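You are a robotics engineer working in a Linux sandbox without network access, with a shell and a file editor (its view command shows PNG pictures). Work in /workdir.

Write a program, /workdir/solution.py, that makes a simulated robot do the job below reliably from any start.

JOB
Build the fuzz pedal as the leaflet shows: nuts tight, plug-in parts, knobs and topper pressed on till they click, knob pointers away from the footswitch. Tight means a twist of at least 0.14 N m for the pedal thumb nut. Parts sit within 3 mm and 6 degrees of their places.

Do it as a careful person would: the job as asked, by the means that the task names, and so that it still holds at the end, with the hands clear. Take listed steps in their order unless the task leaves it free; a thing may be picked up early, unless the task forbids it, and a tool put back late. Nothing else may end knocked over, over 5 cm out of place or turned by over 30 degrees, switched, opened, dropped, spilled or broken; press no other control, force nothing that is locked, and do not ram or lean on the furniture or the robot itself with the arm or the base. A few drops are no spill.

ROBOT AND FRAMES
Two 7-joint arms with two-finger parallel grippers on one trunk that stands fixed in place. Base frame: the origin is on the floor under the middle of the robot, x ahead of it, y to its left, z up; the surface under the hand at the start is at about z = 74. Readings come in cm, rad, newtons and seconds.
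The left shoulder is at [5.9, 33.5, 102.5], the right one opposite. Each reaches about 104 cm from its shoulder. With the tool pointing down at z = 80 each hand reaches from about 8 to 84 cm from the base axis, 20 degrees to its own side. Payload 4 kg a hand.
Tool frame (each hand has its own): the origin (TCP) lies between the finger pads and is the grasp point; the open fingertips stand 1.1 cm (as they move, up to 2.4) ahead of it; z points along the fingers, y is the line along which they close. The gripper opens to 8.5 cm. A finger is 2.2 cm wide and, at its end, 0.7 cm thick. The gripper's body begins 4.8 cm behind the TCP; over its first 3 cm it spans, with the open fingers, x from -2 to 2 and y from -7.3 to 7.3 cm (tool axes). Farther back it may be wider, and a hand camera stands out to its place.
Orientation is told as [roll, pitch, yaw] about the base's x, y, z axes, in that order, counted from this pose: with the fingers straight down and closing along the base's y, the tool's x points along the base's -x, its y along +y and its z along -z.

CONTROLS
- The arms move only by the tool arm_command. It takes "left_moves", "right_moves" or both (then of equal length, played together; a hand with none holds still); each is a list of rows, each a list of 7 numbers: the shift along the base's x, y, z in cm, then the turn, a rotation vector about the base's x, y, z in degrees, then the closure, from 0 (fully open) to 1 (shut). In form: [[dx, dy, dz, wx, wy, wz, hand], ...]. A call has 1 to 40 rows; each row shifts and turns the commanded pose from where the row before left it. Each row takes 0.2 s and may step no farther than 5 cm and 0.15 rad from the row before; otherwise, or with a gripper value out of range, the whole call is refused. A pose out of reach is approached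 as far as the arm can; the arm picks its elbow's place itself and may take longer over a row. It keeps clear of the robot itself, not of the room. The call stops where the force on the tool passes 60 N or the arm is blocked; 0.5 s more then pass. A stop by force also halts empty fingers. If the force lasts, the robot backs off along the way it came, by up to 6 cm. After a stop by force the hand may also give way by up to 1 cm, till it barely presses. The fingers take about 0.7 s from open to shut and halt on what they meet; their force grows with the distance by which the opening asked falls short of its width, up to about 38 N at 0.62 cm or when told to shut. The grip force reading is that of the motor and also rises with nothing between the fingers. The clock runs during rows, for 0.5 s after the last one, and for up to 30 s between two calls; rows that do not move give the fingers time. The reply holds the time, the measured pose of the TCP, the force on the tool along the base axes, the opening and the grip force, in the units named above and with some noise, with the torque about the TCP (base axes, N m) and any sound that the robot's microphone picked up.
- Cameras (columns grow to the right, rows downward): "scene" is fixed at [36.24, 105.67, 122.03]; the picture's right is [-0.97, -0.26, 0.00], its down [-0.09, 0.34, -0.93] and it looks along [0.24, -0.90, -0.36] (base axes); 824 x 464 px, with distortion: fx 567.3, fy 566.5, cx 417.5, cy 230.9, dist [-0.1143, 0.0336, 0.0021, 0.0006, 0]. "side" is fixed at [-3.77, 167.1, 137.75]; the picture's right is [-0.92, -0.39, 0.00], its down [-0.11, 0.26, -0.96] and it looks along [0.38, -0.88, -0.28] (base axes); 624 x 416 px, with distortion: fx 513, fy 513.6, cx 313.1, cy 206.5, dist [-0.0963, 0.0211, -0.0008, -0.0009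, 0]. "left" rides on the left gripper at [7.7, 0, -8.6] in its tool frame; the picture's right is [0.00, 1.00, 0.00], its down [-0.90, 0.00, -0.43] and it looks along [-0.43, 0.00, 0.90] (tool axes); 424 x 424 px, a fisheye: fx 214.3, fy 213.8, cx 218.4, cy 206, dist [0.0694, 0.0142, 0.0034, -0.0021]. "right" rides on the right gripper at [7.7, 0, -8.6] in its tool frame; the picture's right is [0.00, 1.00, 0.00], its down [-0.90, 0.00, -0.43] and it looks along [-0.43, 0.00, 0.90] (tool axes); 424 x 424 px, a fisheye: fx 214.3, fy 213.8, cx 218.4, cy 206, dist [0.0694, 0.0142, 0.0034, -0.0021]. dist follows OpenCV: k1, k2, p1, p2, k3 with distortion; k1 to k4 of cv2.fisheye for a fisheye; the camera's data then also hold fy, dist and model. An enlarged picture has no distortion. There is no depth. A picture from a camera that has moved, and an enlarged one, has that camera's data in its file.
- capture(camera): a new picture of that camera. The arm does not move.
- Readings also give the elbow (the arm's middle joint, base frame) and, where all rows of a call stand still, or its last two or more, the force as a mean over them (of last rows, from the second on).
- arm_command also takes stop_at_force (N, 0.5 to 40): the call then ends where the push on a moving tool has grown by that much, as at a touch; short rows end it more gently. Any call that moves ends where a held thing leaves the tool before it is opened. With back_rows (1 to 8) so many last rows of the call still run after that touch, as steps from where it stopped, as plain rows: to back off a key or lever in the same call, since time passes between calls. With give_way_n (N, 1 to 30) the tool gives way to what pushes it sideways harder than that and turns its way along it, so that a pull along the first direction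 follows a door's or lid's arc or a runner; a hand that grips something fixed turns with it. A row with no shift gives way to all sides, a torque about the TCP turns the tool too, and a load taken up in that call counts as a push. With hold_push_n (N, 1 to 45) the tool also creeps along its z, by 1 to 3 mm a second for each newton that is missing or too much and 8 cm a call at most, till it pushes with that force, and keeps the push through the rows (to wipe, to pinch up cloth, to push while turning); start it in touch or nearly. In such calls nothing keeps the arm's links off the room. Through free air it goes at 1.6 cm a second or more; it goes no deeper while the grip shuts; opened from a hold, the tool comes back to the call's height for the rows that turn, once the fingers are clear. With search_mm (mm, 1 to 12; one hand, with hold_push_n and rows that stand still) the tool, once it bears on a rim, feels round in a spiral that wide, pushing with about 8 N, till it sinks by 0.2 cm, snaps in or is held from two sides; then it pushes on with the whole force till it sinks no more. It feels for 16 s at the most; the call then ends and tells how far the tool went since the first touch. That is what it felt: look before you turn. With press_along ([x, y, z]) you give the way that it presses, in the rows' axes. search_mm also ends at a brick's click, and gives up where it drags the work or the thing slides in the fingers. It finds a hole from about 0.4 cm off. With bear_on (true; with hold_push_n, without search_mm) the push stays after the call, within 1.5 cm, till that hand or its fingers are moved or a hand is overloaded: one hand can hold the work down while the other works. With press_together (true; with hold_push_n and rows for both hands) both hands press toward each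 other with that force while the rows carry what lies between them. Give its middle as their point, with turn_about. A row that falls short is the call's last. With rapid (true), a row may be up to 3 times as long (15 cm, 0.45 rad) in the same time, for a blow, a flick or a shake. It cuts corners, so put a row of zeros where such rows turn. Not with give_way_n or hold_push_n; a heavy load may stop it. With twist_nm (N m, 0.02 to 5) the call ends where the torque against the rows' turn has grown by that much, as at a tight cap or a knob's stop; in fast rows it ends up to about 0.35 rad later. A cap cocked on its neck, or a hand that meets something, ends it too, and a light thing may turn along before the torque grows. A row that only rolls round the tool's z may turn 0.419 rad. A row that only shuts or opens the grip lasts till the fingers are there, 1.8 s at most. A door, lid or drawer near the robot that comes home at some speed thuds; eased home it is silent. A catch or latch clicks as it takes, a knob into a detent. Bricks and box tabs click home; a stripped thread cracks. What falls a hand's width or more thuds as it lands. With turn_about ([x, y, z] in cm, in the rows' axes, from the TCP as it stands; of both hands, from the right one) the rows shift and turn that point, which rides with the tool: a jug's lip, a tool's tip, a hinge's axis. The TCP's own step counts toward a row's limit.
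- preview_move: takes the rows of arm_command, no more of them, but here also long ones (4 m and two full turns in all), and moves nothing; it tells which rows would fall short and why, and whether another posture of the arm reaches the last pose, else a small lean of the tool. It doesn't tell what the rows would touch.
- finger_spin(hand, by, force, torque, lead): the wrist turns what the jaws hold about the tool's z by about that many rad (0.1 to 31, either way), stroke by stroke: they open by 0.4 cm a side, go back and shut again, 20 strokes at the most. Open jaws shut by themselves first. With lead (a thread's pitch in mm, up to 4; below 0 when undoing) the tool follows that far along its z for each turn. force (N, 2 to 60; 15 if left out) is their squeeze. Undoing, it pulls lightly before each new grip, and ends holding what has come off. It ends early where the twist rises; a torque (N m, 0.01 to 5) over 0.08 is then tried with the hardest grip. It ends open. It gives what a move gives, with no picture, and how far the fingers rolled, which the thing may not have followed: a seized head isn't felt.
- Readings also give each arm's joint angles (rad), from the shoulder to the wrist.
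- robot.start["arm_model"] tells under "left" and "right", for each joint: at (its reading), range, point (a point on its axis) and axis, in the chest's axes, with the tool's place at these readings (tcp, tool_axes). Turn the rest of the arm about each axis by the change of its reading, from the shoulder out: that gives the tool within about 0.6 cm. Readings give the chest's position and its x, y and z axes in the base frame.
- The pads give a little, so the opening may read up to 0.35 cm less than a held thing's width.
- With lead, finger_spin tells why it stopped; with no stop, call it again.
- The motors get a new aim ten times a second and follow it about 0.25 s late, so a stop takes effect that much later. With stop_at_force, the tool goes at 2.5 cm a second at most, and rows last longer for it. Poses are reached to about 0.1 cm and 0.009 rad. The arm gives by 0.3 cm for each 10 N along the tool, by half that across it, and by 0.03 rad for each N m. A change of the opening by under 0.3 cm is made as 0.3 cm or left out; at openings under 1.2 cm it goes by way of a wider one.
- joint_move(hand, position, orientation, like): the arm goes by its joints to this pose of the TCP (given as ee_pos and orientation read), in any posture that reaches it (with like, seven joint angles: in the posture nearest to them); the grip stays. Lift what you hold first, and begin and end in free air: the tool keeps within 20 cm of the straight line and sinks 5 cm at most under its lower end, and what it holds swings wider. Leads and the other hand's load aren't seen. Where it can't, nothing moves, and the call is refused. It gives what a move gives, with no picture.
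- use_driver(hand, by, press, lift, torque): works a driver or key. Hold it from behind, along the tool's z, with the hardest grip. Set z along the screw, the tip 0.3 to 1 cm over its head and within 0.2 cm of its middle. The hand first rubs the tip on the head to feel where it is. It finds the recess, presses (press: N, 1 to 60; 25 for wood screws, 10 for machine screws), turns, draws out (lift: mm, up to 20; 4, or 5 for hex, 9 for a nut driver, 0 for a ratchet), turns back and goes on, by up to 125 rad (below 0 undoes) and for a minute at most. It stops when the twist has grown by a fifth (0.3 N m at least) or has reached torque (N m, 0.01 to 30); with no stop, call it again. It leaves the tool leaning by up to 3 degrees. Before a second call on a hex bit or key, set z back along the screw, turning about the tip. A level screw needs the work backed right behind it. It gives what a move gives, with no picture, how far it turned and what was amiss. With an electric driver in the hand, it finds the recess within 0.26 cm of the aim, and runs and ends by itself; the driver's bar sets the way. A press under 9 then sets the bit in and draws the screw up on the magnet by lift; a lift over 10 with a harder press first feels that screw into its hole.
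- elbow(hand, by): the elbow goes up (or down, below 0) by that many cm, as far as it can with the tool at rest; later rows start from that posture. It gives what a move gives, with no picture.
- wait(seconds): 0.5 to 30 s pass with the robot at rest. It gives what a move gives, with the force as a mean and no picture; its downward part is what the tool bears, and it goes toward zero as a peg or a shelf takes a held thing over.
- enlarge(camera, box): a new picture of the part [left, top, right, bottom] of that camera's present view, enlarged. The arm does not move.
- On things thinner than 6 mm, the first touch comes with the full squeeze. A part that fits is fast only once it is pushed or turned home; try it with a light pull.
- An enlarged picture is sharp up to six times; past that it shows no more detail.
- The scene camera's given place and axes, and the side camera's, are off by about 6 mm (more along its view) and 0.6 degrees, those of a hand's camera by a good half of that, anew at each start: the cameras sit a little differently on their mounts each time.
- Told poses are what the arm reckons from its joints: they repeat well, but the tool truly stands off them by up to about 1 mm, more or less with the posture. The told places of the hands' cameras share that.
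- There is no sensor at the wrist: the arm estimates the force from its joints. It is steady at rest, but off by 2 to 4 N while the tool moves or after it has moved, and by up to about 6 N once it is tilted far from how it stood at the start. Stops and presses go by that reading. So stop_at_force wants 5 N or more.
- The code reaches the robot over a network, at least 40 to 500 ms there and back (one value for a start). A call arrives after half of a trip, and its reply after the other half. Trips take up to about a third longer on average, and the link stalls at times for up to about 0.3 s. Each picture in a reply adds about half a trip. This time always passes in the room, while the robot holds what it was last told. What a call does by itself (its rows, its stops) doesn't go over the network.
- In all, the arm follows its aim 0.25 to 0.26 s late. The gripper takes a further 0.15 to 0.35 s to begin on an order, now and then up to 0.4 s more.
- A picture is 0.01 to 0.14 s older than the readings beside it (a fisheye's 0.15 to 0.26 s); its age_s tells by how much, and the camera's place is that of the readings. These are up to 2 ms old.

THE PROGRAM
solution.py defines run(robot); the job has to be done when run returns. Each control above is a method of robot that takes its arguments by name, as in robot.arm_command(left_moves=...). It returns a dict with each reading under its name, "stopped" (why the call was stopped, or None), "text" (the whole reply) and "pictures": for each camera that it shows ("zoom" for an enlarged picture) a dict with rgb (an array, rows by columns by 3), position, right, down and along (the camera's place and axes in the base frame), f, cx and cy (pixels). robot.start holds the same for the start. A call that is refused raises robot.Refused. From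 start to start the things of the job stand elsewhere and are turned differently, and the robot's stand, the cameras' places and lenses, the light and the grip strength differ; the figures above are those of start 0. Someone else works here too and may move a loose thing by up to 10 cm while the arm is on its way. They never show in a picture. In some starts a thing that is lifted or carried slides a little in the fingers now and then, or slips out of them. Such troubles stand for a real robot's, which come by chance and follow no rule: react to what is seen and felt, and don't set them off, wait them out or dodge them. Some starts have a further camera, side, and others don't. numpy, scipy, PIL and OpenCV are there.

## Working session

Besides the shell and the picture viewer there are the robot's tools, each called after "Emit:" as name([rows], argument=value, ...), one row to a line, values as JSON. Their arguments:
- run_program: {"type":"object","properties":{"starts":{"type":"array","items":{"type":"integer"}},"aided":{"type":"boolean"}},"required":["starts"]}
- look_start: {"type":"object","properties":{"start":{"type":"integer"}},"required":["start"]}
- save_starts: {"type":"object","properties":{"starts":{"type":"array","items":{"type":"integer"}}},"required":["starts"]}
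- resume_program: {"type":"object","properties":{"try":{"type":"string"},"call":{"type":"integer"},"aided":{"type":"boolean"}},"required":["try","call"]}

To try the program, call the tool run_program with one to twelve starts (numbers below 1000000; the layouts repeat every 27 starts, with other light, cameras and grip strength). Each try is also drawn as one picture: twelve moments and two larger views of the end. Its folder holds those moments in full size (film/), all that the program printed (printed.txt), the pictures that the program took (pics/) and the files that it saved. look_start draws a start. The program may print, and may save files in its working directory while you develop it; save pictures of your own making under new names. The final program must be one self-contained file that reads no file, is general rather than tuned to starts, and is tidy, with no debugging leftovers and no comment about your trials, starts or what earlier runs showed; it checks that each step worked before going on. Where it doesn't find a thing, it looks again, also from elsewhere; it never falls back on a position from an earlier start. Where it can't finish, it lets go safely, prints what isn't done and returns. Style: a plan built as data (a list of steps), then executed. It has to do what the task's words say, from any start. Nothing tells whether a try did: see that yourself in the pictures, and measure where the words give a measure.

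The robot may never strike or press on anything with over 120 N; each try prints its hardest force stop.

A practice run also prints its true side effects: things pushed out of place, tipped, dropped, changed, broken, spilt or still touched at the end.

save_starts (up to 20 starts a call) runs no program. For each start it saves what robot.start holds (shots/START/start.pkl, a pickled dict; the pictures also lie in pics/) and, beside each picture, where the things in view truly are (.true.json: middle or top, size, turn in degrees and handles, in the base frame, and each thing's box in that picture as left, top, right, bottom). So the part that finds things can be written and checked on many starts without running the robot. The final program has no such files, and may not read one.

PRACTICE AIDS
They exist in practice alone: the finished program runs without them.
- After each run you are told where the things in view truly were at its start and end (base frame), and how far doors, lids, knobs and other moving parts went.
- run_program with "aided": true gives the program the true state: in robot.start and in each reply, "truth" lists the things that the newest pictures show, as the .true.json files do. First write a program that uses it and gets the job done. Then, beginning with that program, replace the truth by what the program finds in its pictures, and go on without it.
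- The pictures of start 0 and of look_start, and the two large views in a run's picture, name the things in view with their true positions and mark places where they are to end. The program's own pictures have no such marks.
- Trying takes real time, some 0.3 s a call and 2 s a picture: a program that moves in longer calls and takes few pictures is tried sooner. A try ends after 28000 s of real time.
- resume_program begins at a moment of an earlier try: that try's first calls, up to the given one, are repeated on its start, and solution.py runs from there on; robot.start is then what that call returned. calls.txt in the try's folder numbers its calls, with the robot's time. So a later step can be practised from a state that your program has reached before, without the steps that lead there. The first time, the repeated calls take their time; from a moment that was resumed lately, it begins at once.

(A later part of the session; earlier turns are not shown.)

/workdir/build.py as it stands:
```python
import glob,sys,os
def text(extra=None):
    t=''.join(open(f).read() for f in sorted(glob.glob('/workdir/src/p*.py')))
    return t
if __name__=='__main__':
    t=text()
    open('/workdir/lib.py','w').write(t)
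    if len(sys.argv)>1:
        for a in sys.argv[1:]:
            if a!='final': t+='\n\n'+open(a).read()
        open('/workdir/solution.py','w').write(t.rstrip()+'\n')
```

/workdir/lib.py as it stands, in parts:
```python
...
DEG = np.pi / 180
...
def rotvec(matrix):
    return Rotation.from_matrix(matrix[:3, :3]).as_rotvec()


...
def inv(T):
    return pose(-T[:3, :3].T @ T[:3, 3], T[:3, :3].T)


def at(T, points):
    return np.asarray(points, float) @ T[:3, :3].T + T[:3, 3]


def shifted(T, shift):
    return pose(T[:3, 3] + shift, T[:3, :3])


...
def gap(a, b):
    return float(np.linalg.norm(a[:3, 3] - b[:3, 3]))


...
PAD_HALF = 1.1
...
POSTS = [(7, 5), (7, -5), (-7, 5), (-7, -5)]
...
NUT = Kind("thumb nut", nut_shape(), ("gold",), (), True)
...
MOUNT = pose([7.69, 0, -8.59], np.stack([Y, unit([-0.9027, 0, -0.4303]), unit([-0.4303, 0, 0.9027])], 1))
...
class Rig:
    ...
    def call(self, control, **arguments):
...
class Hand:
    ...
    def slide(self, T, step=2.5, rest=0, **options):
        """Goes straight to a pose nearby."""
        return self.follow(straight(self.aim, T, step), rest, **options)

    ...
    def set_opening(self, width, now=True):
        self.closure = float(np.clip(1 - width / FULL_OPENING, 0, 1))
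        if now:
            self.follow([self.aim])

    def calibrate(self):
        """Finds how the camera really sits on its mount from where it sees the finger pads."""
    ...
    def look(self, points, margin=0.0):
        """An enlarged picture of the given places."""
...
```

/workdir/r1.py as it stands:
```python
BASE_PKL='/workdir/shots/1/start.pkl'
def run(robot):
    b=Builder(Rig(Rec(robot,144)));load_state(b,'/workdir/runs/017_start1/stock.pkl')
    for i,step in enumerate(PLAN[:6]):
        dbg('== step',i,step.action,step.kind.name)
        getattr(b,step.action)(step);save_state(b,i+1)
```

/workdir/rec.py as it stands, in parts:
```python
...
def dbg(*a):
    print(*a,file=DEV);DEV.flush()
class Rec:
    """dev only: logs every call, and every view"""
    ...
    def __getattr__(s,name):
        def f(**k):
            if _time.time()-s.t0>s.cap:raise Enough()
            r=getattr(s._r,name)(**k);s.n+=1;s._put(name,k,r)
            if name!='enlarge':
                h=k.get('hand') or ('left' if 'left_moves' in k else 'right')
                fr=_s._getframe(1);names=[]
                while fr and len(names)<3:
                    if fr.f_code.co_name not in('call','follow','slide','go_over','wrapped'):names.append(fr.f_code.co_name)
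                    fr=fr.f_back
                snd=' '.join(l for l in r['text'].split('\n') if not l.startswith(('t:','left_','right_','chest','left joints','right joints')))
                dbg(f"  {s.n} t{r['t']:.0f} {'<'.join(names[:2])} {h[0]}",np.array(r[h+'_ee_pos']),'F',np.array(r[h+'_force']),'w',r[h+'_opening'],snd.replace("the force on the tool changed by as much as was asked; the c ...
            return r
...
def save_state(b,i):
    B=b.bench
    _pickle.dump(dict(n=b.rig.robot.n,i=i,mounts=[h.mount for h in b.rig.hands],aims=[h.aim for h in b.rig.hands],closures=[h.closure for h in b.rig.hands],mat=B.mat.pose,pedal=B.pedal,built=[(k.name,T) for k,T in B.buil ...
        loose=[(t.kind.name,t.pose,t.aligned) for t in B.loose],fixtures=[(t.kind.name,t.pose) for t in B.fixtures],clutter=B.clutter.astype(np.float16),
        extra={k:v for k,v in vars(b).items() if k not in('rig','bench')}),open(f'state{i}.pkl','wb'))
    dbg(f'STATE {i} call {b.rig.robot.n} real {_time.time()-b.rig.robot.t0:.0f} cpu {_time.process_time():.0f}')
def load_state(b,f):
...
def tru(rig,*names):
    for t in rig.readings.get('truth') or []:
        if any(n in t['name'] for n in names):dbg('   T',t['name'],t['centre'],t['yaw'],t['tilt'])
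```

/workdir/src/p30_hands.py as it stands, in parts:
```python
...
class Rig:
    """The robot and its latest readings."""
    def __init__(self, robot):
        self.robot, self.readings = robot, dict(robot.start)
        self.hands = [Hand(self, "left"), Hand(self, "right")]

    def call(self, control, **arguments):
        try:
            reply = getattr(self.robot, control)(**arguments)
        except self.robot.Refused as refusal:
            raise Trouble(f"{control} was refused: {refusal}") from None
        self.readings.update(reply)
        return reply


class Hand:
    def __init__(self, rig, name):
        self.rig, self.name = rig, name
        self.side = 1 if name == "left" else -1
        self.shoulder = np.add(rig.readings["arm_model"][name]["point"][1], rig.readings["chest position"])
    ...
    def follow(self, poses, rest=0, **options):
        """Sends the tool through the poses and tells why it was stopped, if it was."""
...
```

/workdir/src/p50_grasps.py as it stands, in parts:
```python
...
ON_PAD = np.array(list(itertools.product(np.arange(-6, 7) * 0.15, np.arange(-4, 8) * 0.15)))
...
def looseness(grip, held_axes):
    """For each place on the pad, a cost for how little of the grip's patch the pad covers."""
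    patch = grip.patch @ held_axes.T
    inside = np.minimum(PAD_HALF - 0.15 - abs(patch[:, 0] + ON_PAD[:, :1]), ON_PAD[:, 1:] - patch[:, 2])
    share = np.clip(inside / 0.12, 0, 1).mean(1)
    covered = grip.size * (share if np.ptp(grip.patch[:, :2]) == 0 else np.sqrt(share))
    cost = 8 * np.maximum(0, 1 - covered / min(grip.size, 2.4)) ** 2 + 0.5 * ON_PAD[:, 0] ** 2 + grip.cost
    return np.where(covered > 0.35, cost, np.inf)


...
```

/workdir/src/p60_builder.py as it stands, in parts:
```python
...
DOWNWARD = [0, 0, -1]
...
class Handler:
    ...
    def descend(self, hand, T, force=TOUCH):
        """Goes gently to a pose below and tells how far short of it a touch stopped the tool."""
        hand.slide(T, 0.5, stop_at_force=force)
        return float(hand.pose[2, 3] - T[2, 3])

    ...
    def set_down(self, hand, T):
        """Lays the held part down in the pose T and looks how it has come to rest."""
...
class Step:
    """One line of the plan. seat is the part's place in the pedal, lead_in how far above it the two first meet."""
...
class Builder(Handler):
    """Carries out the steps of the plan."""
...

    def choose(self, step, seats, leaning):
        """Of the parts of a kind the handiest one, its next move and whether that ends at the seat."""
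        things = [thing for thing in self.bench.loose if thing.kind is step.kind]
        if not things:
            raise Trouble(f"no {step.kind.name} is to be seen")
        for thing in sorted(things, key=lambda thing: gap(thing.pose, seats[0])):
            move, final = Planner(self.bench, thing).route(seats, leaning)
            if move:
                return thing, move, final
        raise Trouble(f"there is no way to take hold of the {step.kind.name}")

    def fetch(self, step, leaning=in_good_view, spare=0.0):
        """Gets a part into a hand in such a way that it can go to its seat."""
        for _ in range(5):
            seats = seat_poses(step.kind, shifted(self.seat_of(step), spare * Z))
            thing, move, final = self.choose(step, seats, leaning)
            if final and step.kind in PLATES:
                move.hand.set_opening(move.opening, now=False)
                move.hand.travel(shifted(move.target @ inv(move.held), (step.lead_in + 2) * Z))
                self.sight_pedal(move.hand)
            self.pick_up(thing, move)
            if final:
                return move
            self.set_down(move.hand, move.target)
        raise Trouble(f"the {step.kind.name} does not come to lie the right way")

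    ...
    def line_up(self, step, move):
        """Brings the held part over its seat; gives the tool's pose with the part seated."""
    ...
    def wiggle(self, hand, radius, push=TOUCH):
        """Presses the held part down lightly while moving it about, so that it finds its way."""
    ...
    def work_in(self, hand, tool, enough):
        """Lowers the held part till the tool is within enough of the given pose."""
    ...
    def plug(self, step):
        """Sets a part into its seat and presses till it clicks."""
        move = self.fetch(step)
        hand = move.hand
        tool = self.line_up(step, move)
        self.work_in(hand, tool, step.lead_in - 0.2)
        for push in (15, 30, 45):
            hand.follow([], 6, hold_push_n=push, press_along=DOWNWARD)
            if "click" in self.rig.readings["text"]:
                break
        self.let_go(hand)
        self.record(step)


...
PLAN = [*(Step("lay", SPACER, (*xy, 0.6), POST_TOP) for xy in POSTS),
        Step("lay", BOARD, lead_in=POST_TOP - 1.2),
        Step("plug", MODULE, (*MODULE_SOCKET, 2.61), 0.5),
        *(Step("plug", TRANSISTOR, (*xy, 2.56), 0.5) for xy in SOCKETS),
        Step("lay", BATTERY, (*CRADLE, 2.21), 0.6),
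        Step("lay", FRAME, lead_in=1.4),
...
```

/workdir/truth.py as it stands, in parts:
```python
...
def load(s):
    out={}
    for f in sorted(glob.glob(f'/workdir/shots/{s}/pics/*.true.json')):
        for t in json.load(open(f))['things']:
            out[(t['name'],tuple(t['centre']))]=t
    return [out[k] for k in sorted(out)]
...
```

```bash
cd /workdir && cat runs/018_start1/dev.txt | cut -c1-230; tail -2 runs/018_start1/calls.txt
```

```text
== step 0 lay spacer
PICK spacer [53.98  -7.55  75.708] t0 r c1.2 0/20>6/20 (-0.75,0.30) w1.40 -> [79.612 -7.6   77.396] t0
  145 t323 travel<pick_up l [ 46.14  45.55 100.49] F [ 0.  -0.2 -0.6] w 8.51 head pan, tilt: [-0.206, 0.862]
  146 t328 travel<pick_up r [53.92 -7.63 82.  ] F [-1.4 -0.4  0.9] w 2.4 head pan, tilt: [-0.206, 0.862]
  147 fit confirm spacer 0.94 n102 d [-0.015  0.031  0.   ] r [-0. -0.  0.] at [53.965 -7.519 75.708]
  147 fit confirm spacer 0.94 n102 d [0. 0. 0.] r [-0. -0.  0.] at [53.965 -7.519 75.709]
  148 t330 steady<pick_up r [53.92 -7.6  80.17] F [-1.1  0.   1.4] w 2.4 head pan, tilt: [-0.206, 0.862]
  149 t331 steady<pick_up r [53.94 -7.48 80.19] F [-0.9  0.6  1.1] w 2.4 head pan, tilt: [-0.206, 0.862]
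  150 t333 descend<pick_up r [53.96 -7.46 78.03] F [-0.1 -0.1  2.2] w 2.4 head pan, tilt: [-0.206, 0.862]
  151 t334 set_opening<pick_up r [53.95 -7.47 78.02] F [ 0.  -0.1  2.2] w 1.36 head pan, tilt: [-0.206, 0.862]
  152 t336 pick_up<_rpick r [53.93 -7.5  80.51] F [-0.7 -0.8 -1. ] w 1.41 head pan, tilt: [-0.206, 0.862]
  153 t340 travel<line_up r [77.34 -7.93 85.49] F [0.2 0.3 1.4] w 1.41 head pan, tilt: [-0.206, 0.862]
  155 fit sight_pedal S:base 0.72 n251 d [-0.045  0.026 -0.008] r [-0.  0. -0.] at [ 72.564 -12.569  76.288]
  155 fit sight_pedal S:base 0.72 n251 d [-0.     0.    -0.009] r [-0.  0.  0.] at [ 72.563 -12.569  76.279]
  156 fit look_at_load spacer 0.84 n71 d [-0.057  0.003 -0.074] r [0. 1. 0.] at [-0.824  0.003  2.106]
  156 fit look_at_load spacer 0.84 n71 d [ 0. -0. -0.] r [-0. -0. -0.] at [-0.824  0.003  2.106]
  157 t342 line_up<lay r [79.65 -7.63 85.54] F [-1.4 -0.7  0.7] w 1.41 head pan, tilt: [-0.206, 0.862]
  158 t343 steady<line_up r [79.64 -7.65 84.88] F [-1.4  1.   1. ] w 1.41 head pan, tilt: [-0.206, 0.862]
  159 t344 steady<line_up r [79.67 -7.55 84.86] F [-1.2  0.9  1. ] w 1.41 head pan, tilt: [-0.206, 0.862]
  160 t347 descend<work_in r [79.69 -7.53 79.71] F [-1.4  0.3  2.9] w 1.41 head pan, tilt: [-0.206, 0.862]
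  161 t349 set_opening<let_go r [79.69 -7.53 79.69] F [-1.2  0.8  1.9] w 2.16 head pan, tilt: [-0.206, 0.862]
  162 t350 let_go<lay r [79.67 -7.49 82.26] F [-0.9 -1.2 -0.2] w 2.16 head pan, tilt: [-0.206, 0.862]
STATE 1 call 162 real 43 cpu 3
== step 1 lay spacer
PICK spacer [54.172 18.189 75.708] t0 r c1.3 -15/15>39/15 (-0.45,0.30) w1.40 -> [ 79.556 -17.579  77.379] t0
  163 t357 travel<pick_up r [54.03 18.2  81.91] F [-1.1  0.5  1. ] w 2.48 head pan, tilt: [-0.206, 0.862]
  164 fit confirm spacer 0.95 n102 d [0.22 0.02 0.  ] r [ 0. -0.  0.] at [54.392 18.209 75.708]
  164 fit confirm spacer 0.95 n102 d [0. 0. 0.] r [ 0. -0. -0.] at [54.392 18.209 75.709]
  165 t359 steady<pick_up r [54.25 18.22 80.12] F [-1.2  0.6  1.9] w 2.48 head pan, tilt: [-0.206, 0.862]
  166 t361 descend<pick_up r [54.24 18.18 77.92] F [-1.7  1.6  2.7] w 2.48 head pan, tilt: [-0.206, 0.862]
  167 t362 set_opening<pick_up r [54.23 18.19 77.95] F [-1.8  1.5  3.2] w 1.31 head pan, tilt: [-0.206, 0.862]
  168 t364 pick_up<_rpick r [54.26 18.29 80.49] F [ 1.   0.1 -1.1] w 1.31 head pan, tilt: [-0.206, 0.862]
  169 t368 travel<line_up r [ 77.76 -19.08  85.43] F [-0.5  0.2  0.3] w 1.31 head pan, tilt: [-0.206, 0.862]
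  171 fit sight_pedal S:base 0.74 n343 d [ 0.025 -0.046 -0.049] r [-0.   0.   0.2] at [ 72.589 -12.615  76.231]
  171 fit sight_pedal S:base 0.75 n343 d [ 0.002  0.005 -0.031] r [ 0.  0. -0.] at [ 72.591 -12.61   76.199]
  172 fit look_at_load spacer 0.77 n62 d [-0.023  0.003 -0.022] r [-0.1  0.3 -0. ] at [-0.443  0.003  2.185]
  172 fit look_at_load spacer 0.77 n62 d [-0. -0.  0.] r [-0.  0. -0.] at [-0.444  0.003  2.186]
  173 t370 line_up<lay r [ 79.58 -17.74  85.47] F [-0.9  0.3  0.6] w 1.31 head pan, tilt: [-0.206, 0.862]
  174 t372 steady<line_up r [ 79.55 -17.67  84.75] F [-0.1  0.8  0.5] w 1.31 head pan, tilt: [-0.206, 0.862]
  175 t374 descend<work_in r [ 79.58 -17.67  83.13] F [-0.4  0.1  2.7] w 1.31 head pan, tilt: [-0.206, 0.862] stopped in row 5 (right hand): FORCE
  176 t378 wiggle<work_in r [ 79.52 -17.71  82.04] F [-0.4  1.2  2. ] w 1.31 head pan, tilt: [-0.206, 0.862]
  177 t380 descend<work_in r [ 79.53 -17.71  79.51] F [1.1 1.3 3.1] w 1.31 head pan, tilt: [-0.206, 0.862]
  178 t381 set_opening<let_go r [ 79.53 -17.7   79.54] F [1.3 1.2 3.2] w 2.0 head pan, tilt: [-0.206, 0.862]
  179 t382 let_go<lay r [ 79.54 -17.75  82.08] F [-0.1  1.1 -1.1] w 2.0 head pan, tilt: [-0.206, 0.862]
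STATE 2 call 179 real 114 cpu 6
== step 2 lay spacer
PICK spacer [59.233 33.083 74.608] t180 l c1.1 30/10>-60/10 (-0.45,0.30) w1.40 -> [65.583 -7.622 77.299] t180
  180 t388 travel<pick_up r [ 45.66 -45.5  100.41] F [-0.1  0.8 -1. ] w 2.0 head pan, tilt: [-0.206, 0.862]
  181 t392 travel<pick_up l [59.28 33.22 80.75] F [-0.5 -0.9  0.2] w 2.37 head pan, tilt: [-0.206, 0.862]
  182 fit confirm spacer 0.74 n103 d [-0.077 -0.088  0.   ] r [ 0. -0. -0.] at [59.156 32.995 74.608]
  182 fit confirm spacer 0.74 n103 d [ 0. -0.  0.] r [ 0. -0. -0.] at [59.156 32.995 74.609]
  183 t394 steady<pick_up l [59.26 33.06 78.92] F [-0.9  0.   1.5] w 2.37 head pan, tilt: [-0.206, 0.862]
  184 t395 steady<pick_up l [59.22 33.07 78.95] F [-1.1  0.4  1. ] w 2.37 head pan, tilt: [-0.206, 0.862]
  185 t397 descend<pick_up l [59.2  33.09 76.76] F [ 0.1 -0.3  1.6] w 2.37 head pan, tilt: [-0.206, 0.862]
  186 t398 set_opening<pick_up l [59.19 33.09 76.74] F [ 0.1 -0.3  1.6] w 1.31 head pan, tilt: [-0.206, 0.862]
  187 t400 pick_up<_rpick l [59.16 33.05 79.19] F [-0.4 -0.6  0.8] w 1.31 head pan, tilt: [-0.206, 0.862]
  188 t405 travel<line_up l [64.58 -5.69 85.18] F [ 0.2 -0.1 -0.3] w 1.31 head pan, tilt: [-0.206, 0.862]
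  190 fit sight_pedal S:base 0.80 n429 d [-0.153  0.131  0.102] r [ 0.   0.  -0.1] at [ 72.438 -12.479  76.301]
  190 fit sight_pedal S:base 0.85 n430 d [ 0.019 -0.008  0.085] r [0.  0.  0.1] at [ 72.457 -12.488  76.386]
  191 fit look_at_load spacer 0.61 n62 d [ 0.01   0.005 -0.035] r [0. 1. 0.] at [-0.435  0.005  2.051]
  191 fit look_at_load spacer 0.60 n62 d [-0.006  0.     0.012] r [-0.  0. -0.] at [-0.441  0.005  2.063]
  192 t407 line_up<lay l [65.6  -7.5  85.36] F [ 0.1  0.4 -0.1] w 1.31 head pan, tilt: [-0.206, 0.862]
  193 t408 steady<line_up l [65.59 -7.54 84.72] F [-0.9  0.3  0.4] w 1.31 head pan, tilt: [-0.206, 0.862]
  194 t410 steady<line_up l [65.49 -7.62 84.75] F [ 0.2  0.9 -1. ] w 1.31 head pan, tilt: [-0.206, 0.862]
  195 t412 descend<work_in l [65.47 -7.58 83.  ] F [-1.2 -1.   0. ] w 1.31 head pan, tilt: [-0.206, 0.862] stopped in row 6 (left hand): FORCE
  196 t416 wiggle<work_in l [65.48 -7.55 80.86] F [-1.7  1.8  1.6] w 1.31 head pan, tilt: [-0.206, 0.862]
  197 t417 descend<work_in l [65.45 -7.55 79.56] F [-0.7  0.6  1.3] w 1.31 head pan, tilt: [-0.206, 0.862]
  198 t419 set_opening<let_go l [65.45 -7.54 79.59] F [-0.6  0.   1.4] w 2.11 head pan, tilt: [-0.206, 0.862]
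  199 t420 let_go<lay l [65.42 -7.6  82.06] F [-0.2  0.6 -1.1] w 2.11 head pan, tilt: [-0.206, 0.862]
STATE 3 call 199 real 192 cpu 9
== step 3 lay spacer
PICK spacer [72.438 37.842 74.914] t0 l c0.5 -60/20>-60/20 (-0.30,0.45) w1.40 -> [ 65.466 -17.5    77.486] t0
  200 t427 travel<pick_up l [72.32 38.22 80.84] F [-0.9  1.7  0.7] w 2.4 head pan, tilt: [-0.206, 0.862]
  201 fit confirm spacer 0.95 n102 d [ 0.033  0.068 -0.   ] r [ 0.  0. -0.] at [72.47  37.91  74.914]
  201 fit confirm spacer 0.95 n102 d [-0.  0. -0.] r [ 0.  0. -0.] at [72.47  37.91  74.914]
  202 t429 steady<pick_up l [72.33 38.32 79.07] F [-0.1 -0.2  0.6] w 2.4 head pan, tilt: [-0.206, 0.862]
  203 t431 steady<pick_up l [72.31 38.24 79.07] F [-0.4  0.8  0.2] w 2.4 head pan, tilt: [-0.206, 0.862]
  204 t432 descend<pick_up l [72.3  38.25 76.83] F [-1.7 -0.5  0.5] w 2.4 head pan, tilt: [-0.206, 0.862]
  205 t434 set_opening<pick_up l [72.31 38.25 76.85] F [-1.7 -0.4  0.5] w 1.31 head pan, tilt: [-0.206, 0.862]
  206 t435 pick_up<_rpick l [72.31 38.24 79.41] F [-0.7  0.2 -1.5] w 1.31 head pan, tilt: [-0.206, 0.862]
  207 t440 travel<line_up l [ 64.18 -15.13  85.18] F [-1.   0.2 -0.7] w 1.31 head pan, tilt: [-0.206, 0.862]
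  209 fit sight_pedal S:base 0.75 n325 d [-0.039  0.058  0.028] r [ 0. -0. -0.] at [ 72.418 -12.43   76.414]
  209 fit sight_pedal S:base 0.75 n325 d [-0.001 -0.     0.008] r [ 0. -0.  0.] at [ 72.417 -12.43   76.422]
  210 fit look_at_load spacer 0.83 n62 d [-0.029  0.001  0.009] r [-0.1  0.3 -0. ] at [-0.339  0.001  1.956]
  210 fit look_at_load spacer 0.83 n62 d [ 0.  0. -0.] r [-0.  0. -0.] at [-0.339  0.001  1.956]
  211 t442 line_up<lay l [ 65.31 -17.03  85.23] F [-1.1  0.4 -0.3] w 1.31 head pan, tilt: [-0.206, 0.862]
  212 t444 steady<line_up l [ 65.32 -17.08  84.65] F [ 0.1  2.1 -0.1] w 1.31 head pan, tilt: [-0.206, 0.862]
  213 t445 steady<line_up l [ 65.23 -17.06  84.66] F [-0.6  2.   0.4] w 1.31 head pan, tilt: [-0.206, 0.862]
  214 t448 descend<work_in l [ 65.24 -17.13  79.46] F [-0.9  1.4 -0.6] w 1.31 head pan, tilt: [-0.206, 0.862]
  215 t449 set_opening<let_go l [ 65.24 -17.13  79.48] F [-0.8  1.7 -0.7] w 2.0 head pan, tilt: [-0.206, 0.862]
  216 t451 let_go<lay l [ 65.19 -17.1   81.93] F [ 1.2  0.4 -0.6] w 2.0 head pan, tilt: [-0.206, 0.862]
STATE 4 call 216 real 238 cpu 11
== step 4 lay circuit board
  217 t456 travel<fetch l [ 46.21  45.52 100.45] F [-0.3 -0.3 -0.2] w 2.0 head pan, tilt: [-0.206, 0.862]
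  218 t460 travel<fetch r [ 66.23 -12.48  86.97] F [-0.7  0.4  1.4] w 2.8 head pan, tilt: [-0.206, 0.862]
  219 fit sight_pedal S:base 0.74 n319 d [ 0.125 -0.133 -0.123] r [-0.   0.  -0.1] at [ 72.542 -12.563  76.299]
  219 fit sight_pedal S:base 0.82 n311 d [ 0.03   0.01  -0.086] r [-0.  0.  0.] at [ 72.572 -12.553  76.213]
PICK circuit board [73.94   4.506 75.113] t0 r c0.9 0/10>0/10 (0.00,0.15) w1.80 -> [ 72.417 -12.43   76.422] t0
  220 t463 travel<pick_up r [67.77  4.36 83.52] F [-1.6  1.   0.6] w 2.8 head pan, tilt: [-0.206, 0.862]
  221 fit confirm circuit board 0.62 n631 d [ 0.098 -0.05  -0.001] r [ 0.   0.1 -0. ] at [74.039  4.456 75.112]
  221 fit confirm circuit board 0.62 n631 d [-0.002 -0.    -0.001] r [ 0.   0.1 -0. ] at [74.037  4.455 75.111]
  222 t465 steady<pick_up r [67.85  4.32 81.77] F [-0.6  0.3  1. ] w 2.8 head pan, tilt: [-0.206, 0.862]
  223 t467 steady<pick_up r [67.84  4.46 81.77] F [-0.3 -0.4  0.9] w 2.8 head pan, tilt: [-0.206, 0.862]
  224 t468 descend<pick_up r [67.86  4.5  79.59] F [-0.2  1.   0.3] w 2.8 head pan, tilt: [-0.206, 0.862]
  225 t470 set_opening<pick_up r [67.85  4.48 79.65] F [-0.3 -0.3  1.5] w 1.79 head pan, tilt: [-0.206, 0.862]
  226 t471 pick_up<_rpick r [67.8   4.49 82.12] F [-0.1  0.5 -2.8] w 1.79 head pan, tilt: [-0.206, 0.862]
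  227 t476 travel<line_up r [ 66.38 -12.6   85.75] F [-0.7  0.4 -0.8] w 1.79 head pan, tilt: [-0.206, 0.862]
  228 fit look_at_load circuit board 0.88 n570 d [0.027 0.034 0.235] r [-0.3  0.3  0.2] at [5.34  0.034 5.771]
  228 fit look_at_load circuit board 0.88 n570 d [-0. -0. -0.] r [-0.  0. -0.] at [5.34  0.034 5.771]
  229 t477 line_up<lay r [ 66.28 -12.63  86.01] F [-0.6  0.8 -1.7] w 1.79 head pan, tilt: [-0.206, 0.862]
  230 t478 steady<line_up r [ 66.31 -12.61  85.39] F [-1.1  0.3  0.3] w 1.79 head pan, tilt: [-0.206, 0.862]
  231 t481 descend<work_in r [ 66.33 -12.63  81.04] F [-1.5  1.5  3.1] w 1.79 head pan, tilt: [-0.206, 0.862]
  232 t483 set_opening<let_go r [ 66.31 -12.62  80.95] F [-1.3  1.4  2.3] w 2.53 head pan, tilt: [-0.206, 0.862]
  233 t484 let_go<lay r [ 66.33 -12.59  83.48] F [-1.1  1.8 -1.1] w 2.53 head pan, tilt: [-0.206, 0.862]
STATE 5 call 233 real 288 cpu 12
== step 5 plug module
PICK module [ 51.897 -24.023  75.132] t75 l c6.4 56/-32>0/38 (0.30,-0.45) w2.20 -> [ 73.172 -12.553  78.823] t0
  234 t503 travel<pick_up r [ 45.7  -45.58 100.39] F [0.8 1.4 1.5] w 2.53 head pan, tilt: [-0.206, 0.862]
  235 t509 travel<pick_up l [ 50.46 -21.27  81.04] F [ 0.  -0.9 -0.6] w 3.2 head pan, tilt: [-0.206, 0.862]
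  236 fit confirm module 0.64 n120 d [-0.223 -0.104  0.001] r [-0.   0.  -1.3] at [ 51.674 -24.127  75.133]
  236 fit confirm module 0.67 n120 d [ 0.01  -0.019  0.   ] r [-0.   0.  -0.2] at [ 51.684 -24.146  75.133]
  237 t511 steady<pick_up l [ 50.96 -21.82  79.43] F [0.  0.2 1.1] w 3.2 head pan, tilt: [-0.206, 0.862]
  238 t513 steady<pick_up l [ 50.93 -21.92  79.45] F [-0.3  0.  -0.2] w 3.2 head pan, tilt: [-0.206, 0.862]
  239 t514 descend<pick_up l [ 51.69 -22.38  77.39] F [-0.5  0.7 -0.6] w 3.2 head pan, tilt: [-0.206, 0.862]
  240 t516 set_opening<pick_up l [ 51.69 -22.39  77.44] F [-0.6  0.5 -0.1] w 2.21 head pan, tilt: [-0.206, 0.862]
  241 t517 pick_up<_rpick l [ 51.65 -22.39  79.93] F [-0.2  1.6 -0.9] w 2.21 head pan, tilt: [-0.206, 0.862]
  242 t523 travel<line_up l [ 69.11 -12.49  86.23] F [-0.8  1.8  0. ] w 2.21 head pan, tilt: [-0.206, 0.862]
  244 fit sight_pedal S:circuit board 0.82 n689 d [-0.278 -0.033  0.186] r [ 0.  -0.   0.4] at [ 72.293 -12.586  76.399]
  244 fit sight_pedal S:circuit board 0.83 n688 d [-0.013 -0.     0.048] r [ 0. -0.  0.] at [ 72.28  -12.586  76.447]
  245 fit look_at_load module 0.68 n71 d [-0.033  0.    -0.007] r [ 0.2  2.4 -0.3] at [0.24  0.    2.879]
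  245 fit look_at_load module 0.67 n72 d [ 0.004 -0.002 -0.007] r [-0. -0. -0.] at [ 0.245 -0.002  2.872]
  246 t525 line_up<plug l [ 71.1  -12.57  86.47] F [-0.8  2.5 -0.9] w 2.21 head pan, tilt: [-0.206, 0.862]
  247 t528 descend<line_up l [ 71.09 -12.5   82.07] F [ 1.3  1.8 -0.1] w 2.21 head pan, tilt: [-0.206, 0.862]
  248 t529 steady<line_up l [ 71.1  -12.51  82.11] F [0.9 2.1 0. ] w 2.21 head pan, tilt: [-0.206, 0.862]
  249 t530 steady<line_up l [ 70.99 -12.59  82.13] F [ 1.4  2.2 -0.2] w 2.21 head pan, tilt: [-0.206, 0.862]
  250 t532 descend<work_in l [ 71.01 -12.58  81.4 ] F [0.  2.4 3. ] w 2.21 head pan, tilt: [-0.206, 0.862]
  251 t534 plug<run l [ 71.04 -12.69  81.23] F [-4.9  3.8 13.7] w 2.21 head pan, tilt: [-0.206, 0.862]
  252 t536 plug<run l [ 71.35 -12.69  80.34] F [-6.4  8.1 24.8] w 2.21 head pan, tilt: [-0.206, 0.862] heard: snap
  253 t538 plug<run l [ 71.39 -12.68  80.16] F [-18.3   5.   23. ] w 2.21 head pan, tilt: [-0.206, 0.862] stops so far: 1 stopped in row 6 (left hand): the arm was blocked; the commanded pose is now the measured one
  254 t540 set_opening<let_go l [ 71.38 -12.66  80.14] F [-0.4  0.9  0.4] w 3.01 head pan, tilt: [-0.206, 0.862] stops so far: 1
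  255 t541 let_go<plug l [ 71.46 -12.7   82.52] F [ 0.4  1.4 -0.6] w 3.01 head pan, tilt: [-0.206, 0.862] stops so far: 1
STATE 6 call 255 real 423 cpu 28
254 539.8 s arm_command
255 541.1 s arm_command
```

```bash
cd /workdir
python3 - <<'EOF'
p='/workdir/src/p60_builder.py';s=open(p).read()
s=s.replace('''            if "click" in self.rig.readings["text"]:''','''            if self.rig.heard("snap", "click"):''')
open(p,'w').write(s)
p='/workdir/src/p30_hands.py';s=open(p).read()
s=s.replace('''        self.readings.update(reply)
        return reply
''','''        self.readings.update(reply)
        self.sounds += reply["text"].partition("heard:")[2].partition("\\n")[0]
        return reply

    def heard(self, *sounds):
        return any(sound in self.sounds for sound in sounds)
''')
s=s.replace('''        self.robot, self.readings = robot, dict(robot.start)
''','''        self.robot, self.readings, self.sounds = robot, dict(robot.start), ""
''')
open(p,'w').write(s)
p='/workdir/src/p60_builder.py';s=open(p).read()
s=s.replace('''        self.work_in(hand, tool, step.lead_in - 0.2)
        for push in (15, 30, 45):
            hand.follow([], 6, hold_push_n=push, press_along=DOWNWARD)
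            if self.rig.heard("snap", "click"):
                break
''','''        self.rig.sounds = ""
        self.work_in(hand, tool, step.lead_in - 0.2)
        for push in (15, 25, 35, 45):
            if not self.rig.heard("snap", "click"):
                hand.follow([], 6, hold_push_n=push, press_along=DOWNWARD)
''')
open(p,'w').write(s)
p='/workdir/rec.py';s=open(p).read()
s=s.replace("'left joints','right joints')))","'left joints','right joints','head pan','stops so far')))")
open(p,'w').write(s)
EOF
cat > mkres.py <<'EOF'
"""python3 mkres.py rundir state_i last [extra.py]: solution.py that resumes from a saved state"""
import sys,pickle,subprocess
d,i,last=sys.argv[1],int(sys.argv[2]),int(sys.argv[3]);s=int(d.split('start')[1])
S=pickle.load(open(f'runs/{d}/state{i}.pkl','rb'))
extra=open(sys.argv[4]).read() if len(sys.argv)>4 else ''
open('r1.py','w').write(f'''BASE_PKL='/workdir/runs/{d}/start.pkl' if __import__('os').path.exists('/workdir/runs/{d}/start.pkl') else '/workdir/shots/{s%27}/start.pkl'
def after(b):pass
{extra}
def run(robot):
    b=Builder(Rig(Rec(robot,{S['n']})));load_state(b,'/workdir/runs/{d}/state{i}.pkl')
    for i,step in list(enumerate(PLAN))[{i}:{last}]:
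        dbg('== step',i,step.action,step.kind and step.kind.name)
        b.perform(step) if hasattr(b,'perform') else getattr(b,step.action)(step)
        save_state(b,i+1)
    after(b)
''')
subprocess.run('python3 build.py rec.py r1.py',shell=True);print('resume',d,S['n'])
EOF
python3 mkres.py 018_start1 6 11
```

```text
resume 018_start1 255
```

Emit:
resume_program(try="018_start1", call=255, aided=true)

```text
start 1: the program crashed; ended at 644 s after 25 calls; force stops 0; side effects: fz transistor1 is still touched; picture: runs/019_start1/film.png
truly, at the start (base frame, cm): pedal base middle [72.5, -12.5, 78.3], turned -90.0 degrees; board spacer middle [72.5, 37.9, 74.6], turned 140.0 degrees; board spacer middle [59.3, 33.1, 74.6], turned -89.0 degrees; board spacer middle [54.3, 18.2, 75.7], turned -134.0 degrees; board spacer middle [53.9, -7.5, 75.7], turned 99.0 degrees; fuzz circuit board middle [74.0, 4.5, 78.3], turned -90.0 degrees; block battery middle [82.8, -45.6, 75.9], turned -105.0 degrees; pedal wall frame middle [73.5, -30.0, 77.1], turned -90.0 degrees; pedal face plate middle [74.0, 20.5, 77.3], turned -90.0 degrees; germanium transistor middle [56.5, -4.0, 75.6], turned 19.0 degrees; germanium transistor middle [54.6, -34.2, 75.6], turned -17.0 degrees; clipping module middle [51.7, -24.2, 75.1], turned 146.0 degrees; pedal thumb nut middle [59.2, 7.7, 75.7], turned 26.0 degrees; pedal thumb nut middle [60.6, -12.1, 75.7], turned -37.0 degrees; pedal thumb nut middle [56.2, 12.8, 75.7], turned 131.0 degrees; pedal thumb nut middle [53.2, 0.6, 75.7], turned -53.0 degrees
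truly, at the end (base frame, cm): pedal base middle [71.3, -11.2, 78.3], turned -87.0 degrees; board spacer middle [72.5, 37.9, 74.6], turned 140.0 degrees; board spacer middle [64.0, -6.7, 76.8], turned -160.0 degrees; board spacer middle [78.6, -15.8, 76.8], turned -55.0 degrees; board spacer middle [78.0, -5.8, 76.8], turned 116.0 degrees; fuzz circuit board middle [74.0, 4.5, 78.3], turned -90.0 degrees; block battery middle [82.8, -45.6, 75.9], turned -105.0 degrees; pedal wall frame middle [73.5, -30.0, 77.1], turned -90.0 degrees; pedal face plate middle [74.0, 20.5, 77.3], turned -90.0 degrees; germanium transistor middle [59.0, 21.9, 75.6], turned 165.0 degrees; germanium transistor middle [54.8, -34.2, 75.6], turned -17.0 degrees; clipping module middle [51.7, -24.2, 75.1], turned 146.0 degrees; pedal thumb nut middle [59.2, 7.7, 75.7], turned 26.0 degrees; pedal thumb nut middle [60.6, -12.1, 75.7], turned -37.0 degrees; pedal thumb nut middle [56.2, 12.8, 75.7], turned 131.0 degrees; pedal thumb nut middle [53.2, 0.6, 75.7], turned -53.0 degrees
Traceback (most recent call last):
  File "solution.py", line 1869, in run
    b.perform(step) if hasattr(b,'perform') else getattr(b,step.action)(step)
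                                                 ~~~~~~~~~~~~~~~~~~~~~~^^^^^^
  File "solution.py", line 1751, in plug
    move = self.fetch(step)
  File "solution.py", line 1677, in fetch
    self.pick_up(thing, move)
    ~~~~~~~~~~~~^^^^^^^^^^^^^
  File "solution.py", line 1839, in _rpick
    return _pick(self,thing,move)
  File "solution.py", line 1588, in pick_up
    raise Trouble(f"the fingers did not get the {thing.kind.name}")
<run_path>.Trouble: the fingers did not get the transistor
```

```bash
cd /workdir && cat runs/019_start1/dev.txt | cut -c1-200; paste runs/018_start1/calls.txt runs/019_start1/calls.txt | awk '{d=$6-$2; if (d-p>0.15||p-d>0.15) print; p=d}' | head -30
```

```text
== step 6 plug transistor
PICK transistor [56.698 -4.278 75.618] t90 l c0.0 -71/0>75/0 (0.00,0.15) w0.95 -> [59.    22.    75.768] t90
  256 t569 travel<pick_up l [56.32 -4.19 77.54] F [-2.6  3.1 10.6] w 1.95 
  257 fit confirm transistor 0.49 n141 d [-0.158  0.139  0.   ] r [-0.  -0.  -1.6] at [56.54  -4.138 75.618]
  257 fit confirm transistor 0.63 n141 d [-0.027  0.03   0.   ] r [ 0.   0.  -0.1] at [56.513 -4.108 75.618]
  258 t571 steady<pick_up l [56.48 -4.18 79.57] F [ 0.4  1.  -0.4] w 1.92 
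  259 t572 steady<pick_up l [56.52 -4.09 79.55] F [ 0.5  0.4 -0.7] w 1.92 
  260 t575 descend<pick_up l [56.56 -4.07 77.53] F [-0.1 -0.8  1.4] w 1.92 stopped in row 5 (left hand): FORCE
  261 t576 set_opening<pick_up l [56.57 -4.07 77.55] F [0.1 0.3 0.7] w 0.91 
  262 t577 pick_up<_rpick l [56.53 -4.14 80.04] F [ 0.7  0.6 -1.1] w 0.91 
  263 t584 travel<set_down l [59.01 21.92 81.7 ] F [-0.6  0.5  0.6] w 0.91 
  264 fit look_at_load transistor 0.72 n67 d [ 0.045  0.002 -0.083] r [-0.   0.8 -0. ] at [0.069 0.002 1.849]
  264 fit look_at_load transistor 0.72 n67 d [-0.002 -0.     0.002] r [-0. -0. -0.] at [0.067 0.002 1.851]
  265 t586 set_down<fetch l [59.   21.91 78.59] F [-2.3  0.4  0.1] w 0.91 
  266 t587 descend<set_down l [59.04 21.88 77.54] F [-1.7  0.1  3.1] w 0.91 
  267 t589 set_opening<let_go l [58.99 21.9  77.53] F [-2.8  0.6  2.5] w 1.68 
  268 t590 let_go<set_down l [59.03 21.89 79.94] F [-0.1  0.7 -0.9] w 1.68 
  269 t594 travel<pictures l [52.87 29.72 85.36] F [-0.9  0.8 -0.2] w 1.68 
  271 t598 travel<pictures l [50.19 17.29 85.41] F [ 0.5 -0.1  1.3] w 1.68 
  273 t601 travel<pictures l [60.31 21.58 85.41] F [0.2 0.2 0.1] w 1.68 
  270 rec [59. 22.] transistor 0.63 t93; 3.2s
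PICK transistor [ 54.803 -34.036  75.618] t90 r c0.0 73/0>-91/0 (0.30,0.15) w0.95 -> [ 59.5   -38.5    75.768] t90
  275 t634 travel<pick_up l [ 46.15  45.45 100.41] F [ 0.9  0.3 -1.4] w 1.68 
  276 t639 travel<pick_up r [ 54.78 -34.35  84.35] F [-0.5  0.8  2.8] w 2.0 
  277 fit confirm transistor 0.72 n141 d [-0.043 -0.004  0.   ] r [-0.   0.   0.7] at [ 54.759 -34.04   75.618]
  277 fit confirm transistor 0.72 n141 d [ 0. -0.  0.] r [-0.   0.   0.1] at [ 54.759 -34.04   75.618]
  278 t641 steady<pick_up r [ 54.67 -34.3   80.16] F [0.4 0.7 1.8] w 2.0 
  279 t642 descend<pick_up r [ 54.7  -34.23  77.94] F [ 0.2 -0.4  2.5] w 2.0 
  280 t644 set_opening<pick_up r [ 54.93 -34.26  78.39] F [-0.7  0.1  8.5] w 0.0 
177 379.5 s arm_command	177 378.9 s arm_command
187 399.8 s arm_command	187 399.1 s arm_command
195 411.7 s arm_command	195 410.6 s arm_command
198 418.8 s arm_command	198 417.2 s arm_command
214 448.1 s arm_command	214 445.4 s arm_command
215 449.3 s arm_command	215 446.8 s arm_command
217 455.9 s arm_command	217 452.8 s arm_command
225 470.0 s arm_command	225 467.1 s arm_command
226 471.4 s arm_command	226 468.1 s arm_command
232 482.7 s arm_command	232 479.1 s arm_command
235 509.2 s arm_command	235 504.7 s arm_command
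240 515.6 s arm_command	240 511.3 s arm_command
253 538.0 s arm_command	253 533.3 s arm_command
254 539.8 s arm_command	254 535.7 s arm_command
255 541.1 s arm_command	255 537.8 s arm_command
	256 569.2 s arm_command
	257 569.4 s enlarge
	258 571.1 s arm_command
	259 572.5 s arm_command
	260 574.6 s arm_command
	261 576.0 s arm_command
	262 577.3 s arm_command
	263 584.0 s arm_command
	264 584.3 s enlarge
	265 585.6 s arm_command
	266 587.0 s arm_command
	267 588.6 s arm_command
	268 589.9 s arm_command
	269 594.5 s arm_command
	270 594.7 s enlarge
```

```bash
cd /workdir
python3 - <<'EOF'
p='/workdir/src/p50_grasps.py';s=open(p).read()
s=s.replace('''    inside = np.minimum(PAD_HALF - 0.15 - abs(patch[:, 0] + ON_PAD[:, :1]), ON_PAD[:, 1:] - patch[:, 2])
    share = np.clip(inside / 0.12, 0, 1).mean(1)
''','''    inside = np.minimum(PAD_HALF - 0.1 - abs(patch[:, 0] + ON_PAD[:, :1]), ON_PAD[:, 1:] - patch[:, 2])
    share = np.clip(inside / 0.3, 0, 1).mean(1)
''')
s=s.replace("covered > 0.35","covered > 0.25")
open(p,'w').write(s)
p='/workdir/src/p60_builder.py';s=open(p).read()
s=s.replace('''    def choose(self, step, seats, leaning):
        """Of the parts of a kind the handiest one, its next move and whether that ends at the seat."""
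        things = [thing for thing in self.bench.loose if thing.kind is step.kind]
''','''    def choose(self, step, seats, leaning, begun):
        """Of the parts of a kind the handiest one, its next move and whether that ends at the seat."""
        things = [thing for thing in self.bench.loose if thing.kind is step.kind]
''')
s=s.replace("key=lambda thing: gap(thing.pose, seats[0]))","key=lambda thing: (thing is not begun, gap(thing.pose, seats[0])))")
s=s.replace('''        for _ in range(5):
            seats''','''        thing = None
        for _ in range(5):
            seats''')
s=s.replace("self.choose(step, seats, leaning)\n","self.choose(step, seats, leaning, thing)\n")
s=s.replace("            self.set_down(move.hand, move.target)\n","            thing = self.set_down(move.hand, move.target)\n")
open(p,'w').write(s)
EOF
cat > r2.py <<'EOF'
BASE_PKL='/workdir/shots/1/start.pkl'
def run(robot):
    b=Builder(Rig(Rec(robot,144)));load_state(b,'/workdir/runs/017_start1/stock.pkl');rig=b.rig
    for h in rig.hands:h.calibrate();dbg('mount',(h.mount@inv(MOUNT))[:3,3],rotvec(h.mount@inv(MOUNT))/DEG)
    for i,step in enumerate(PLAN[9:11]):
        dbg('== step',i,step.action,step.kind.name)
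        getattr(b,step.action)(step);save_state(b,i+1)
    for xy,lead in ((POSTS[3],None),(POSTS[2],0.8)):
        step=Step('screw',NUT,(*xy,4.8),1.1)
        move=b.fetch(step,straight_down);h=move.hand
        tool=b.line_up(step,move);dbg('seat tool',tool[:3,3])
        def T_():
            h.look(at(b.bench.pedal,step.seat),3);tru(rig,'nut','base','face')
        b.descend(h,tool);T_()
        b.wiggle(h,.1);T_()
        for k in range(4):
            r=rig.call('finger_spin',hand=h.name,by=(6.28,12,20,31)[k],torque=0.2,**({'lead':lead} if lead else {}));dbg(r['text'][-900:]);T_()
            if 'twist' in r['text']:break
        h.aim=h.pose;h.load=None;h.set_opening(3.5);h.slide(shifted(h.aim,4*Z));T_()
EOF
python3 build.py rec.py r2.py
```

```text
(no output)
```

Emit:
resume_program(try="017_start1", call=144, aided=true)

```text
start 1: the program crashed; ended at 432 s after 59 calls; force stops 0; side effects: fz lid is still touched; picture: runs/020_start1/film.png
truly, at the start (base frame, cm): pedal base middle [72.5, -12.5, 78.3], turned -90.0 degrees; board spacer middle [72.5, 37.9, 74.6], turned 140.0 degrees; board spacer middle [59.3, 33.1, 74.6], turned -89.0 degrees; board spacer middle [54.3, 18.2, 75.7], turned -134.0 degrees; board spacer middle [53.9, -7.5, 75.7], turned 99.0 degrees; fuzz circuit board middle [74.0, 4.5, 78.3], turned -90.0 degrees; block battery middle [82.8, -45.6, 75.9], turned -105.0 degrees; pedal wall frame middle [73.5, -30.0, 77.1], turned -90.0 degrees; pedal face plate middle [74.0, 20.5, 77.3], turned -90.0 degrees; germanium transistor middle [56.5, -4.0, 75.6], turned 19.0 degrees; germanium transistor middle [54.6, -34.2, 75.6], turned -17.0 degrees; clipping module middle [51.7, -24.2, 75.1],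 turned 146.0 degrees; pedal thumb nut middle [59.2, 7.7, 75.7], turned 26.0 degrees; pedal thumb nut middle [60.6, -12.1, 75.7], turned -37.0 degrees; pedal thumb nut middle [56.2, 12.8, 75.7], turned 131.0 degrees; pedal thumb nut middle [53.2, 0.6, 75.7], turned -53.0 degrees
truly, at the end (base frame, cm): pedal base middle [72.5, -12.5, 78.3], turned -90.0 degrees; board spacer middle [72.5, 37.9, 74.6], turned 140.0 degrees; board spacer middle [59.3, 33.1, 74.6], turned -89.0 degrees; board spacer middle [54.3, 18.2, 75.7], turned -134.0 degrees; board spacer middle [53.9, -7.5, 75.7], turned 99.0 degrees; fuzz circuit board middle [74.0, 4.5, 78.3], turned -90.0 degrees; block battery middle [82.8, -45.6, 75.9], turned -105.0 degrees; pedal wall frame middle [72.6, -12.4, 78.2], turned -90.0 degrees; pedal face plate middle [72.9, -12.5, 82.7], turned -90.0 degrees; germanium transistor middle [56.5, -4.0, 75.6], turned 19.0 degrees; germanium transistor middle [54.6, -34.2, 75.6], turned -17.0 degrees; clipping module middle [51.7, -24.2, 75.1], turned 146.0 degrees; pedal thumb nut middle [59.2, 7.7, 75.7], turned 26.0 degrees; pedal thumb nut middle [60.6, -12.1, 75.7], turned -37.0 degrees; pedal thumb nut middle [56.2, 12.8, 75.7], turned 131.0 degrees; pedal thumb nut middle [53.3, 0.6, 75.7], turned -53.0 degrees
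Traceback (most recent call last):
  File "solution.py", line 1869, in run
    getattr(b,step.action)(step);save_state(b,i+1)
    ~~~~~~~~~~~~~~~~~~~~~~^^^^^^
  File "solution.py", line 1746, in lay
    self.work_in(move.hand, shifted(tool, spare * Z), 0.2)
    ~~~~~~~~~~~~^^^^^^^^^^^^^^^^^^^^^^^^^^^^^^^^^^^^^^^^^^
  File "solution.py", line 1736, in work_in
    raise Trouble(f"the {hand.load.kind.name} does not go into its seat")
<run_path>.Trouble: the face plate does not go into its seat
```

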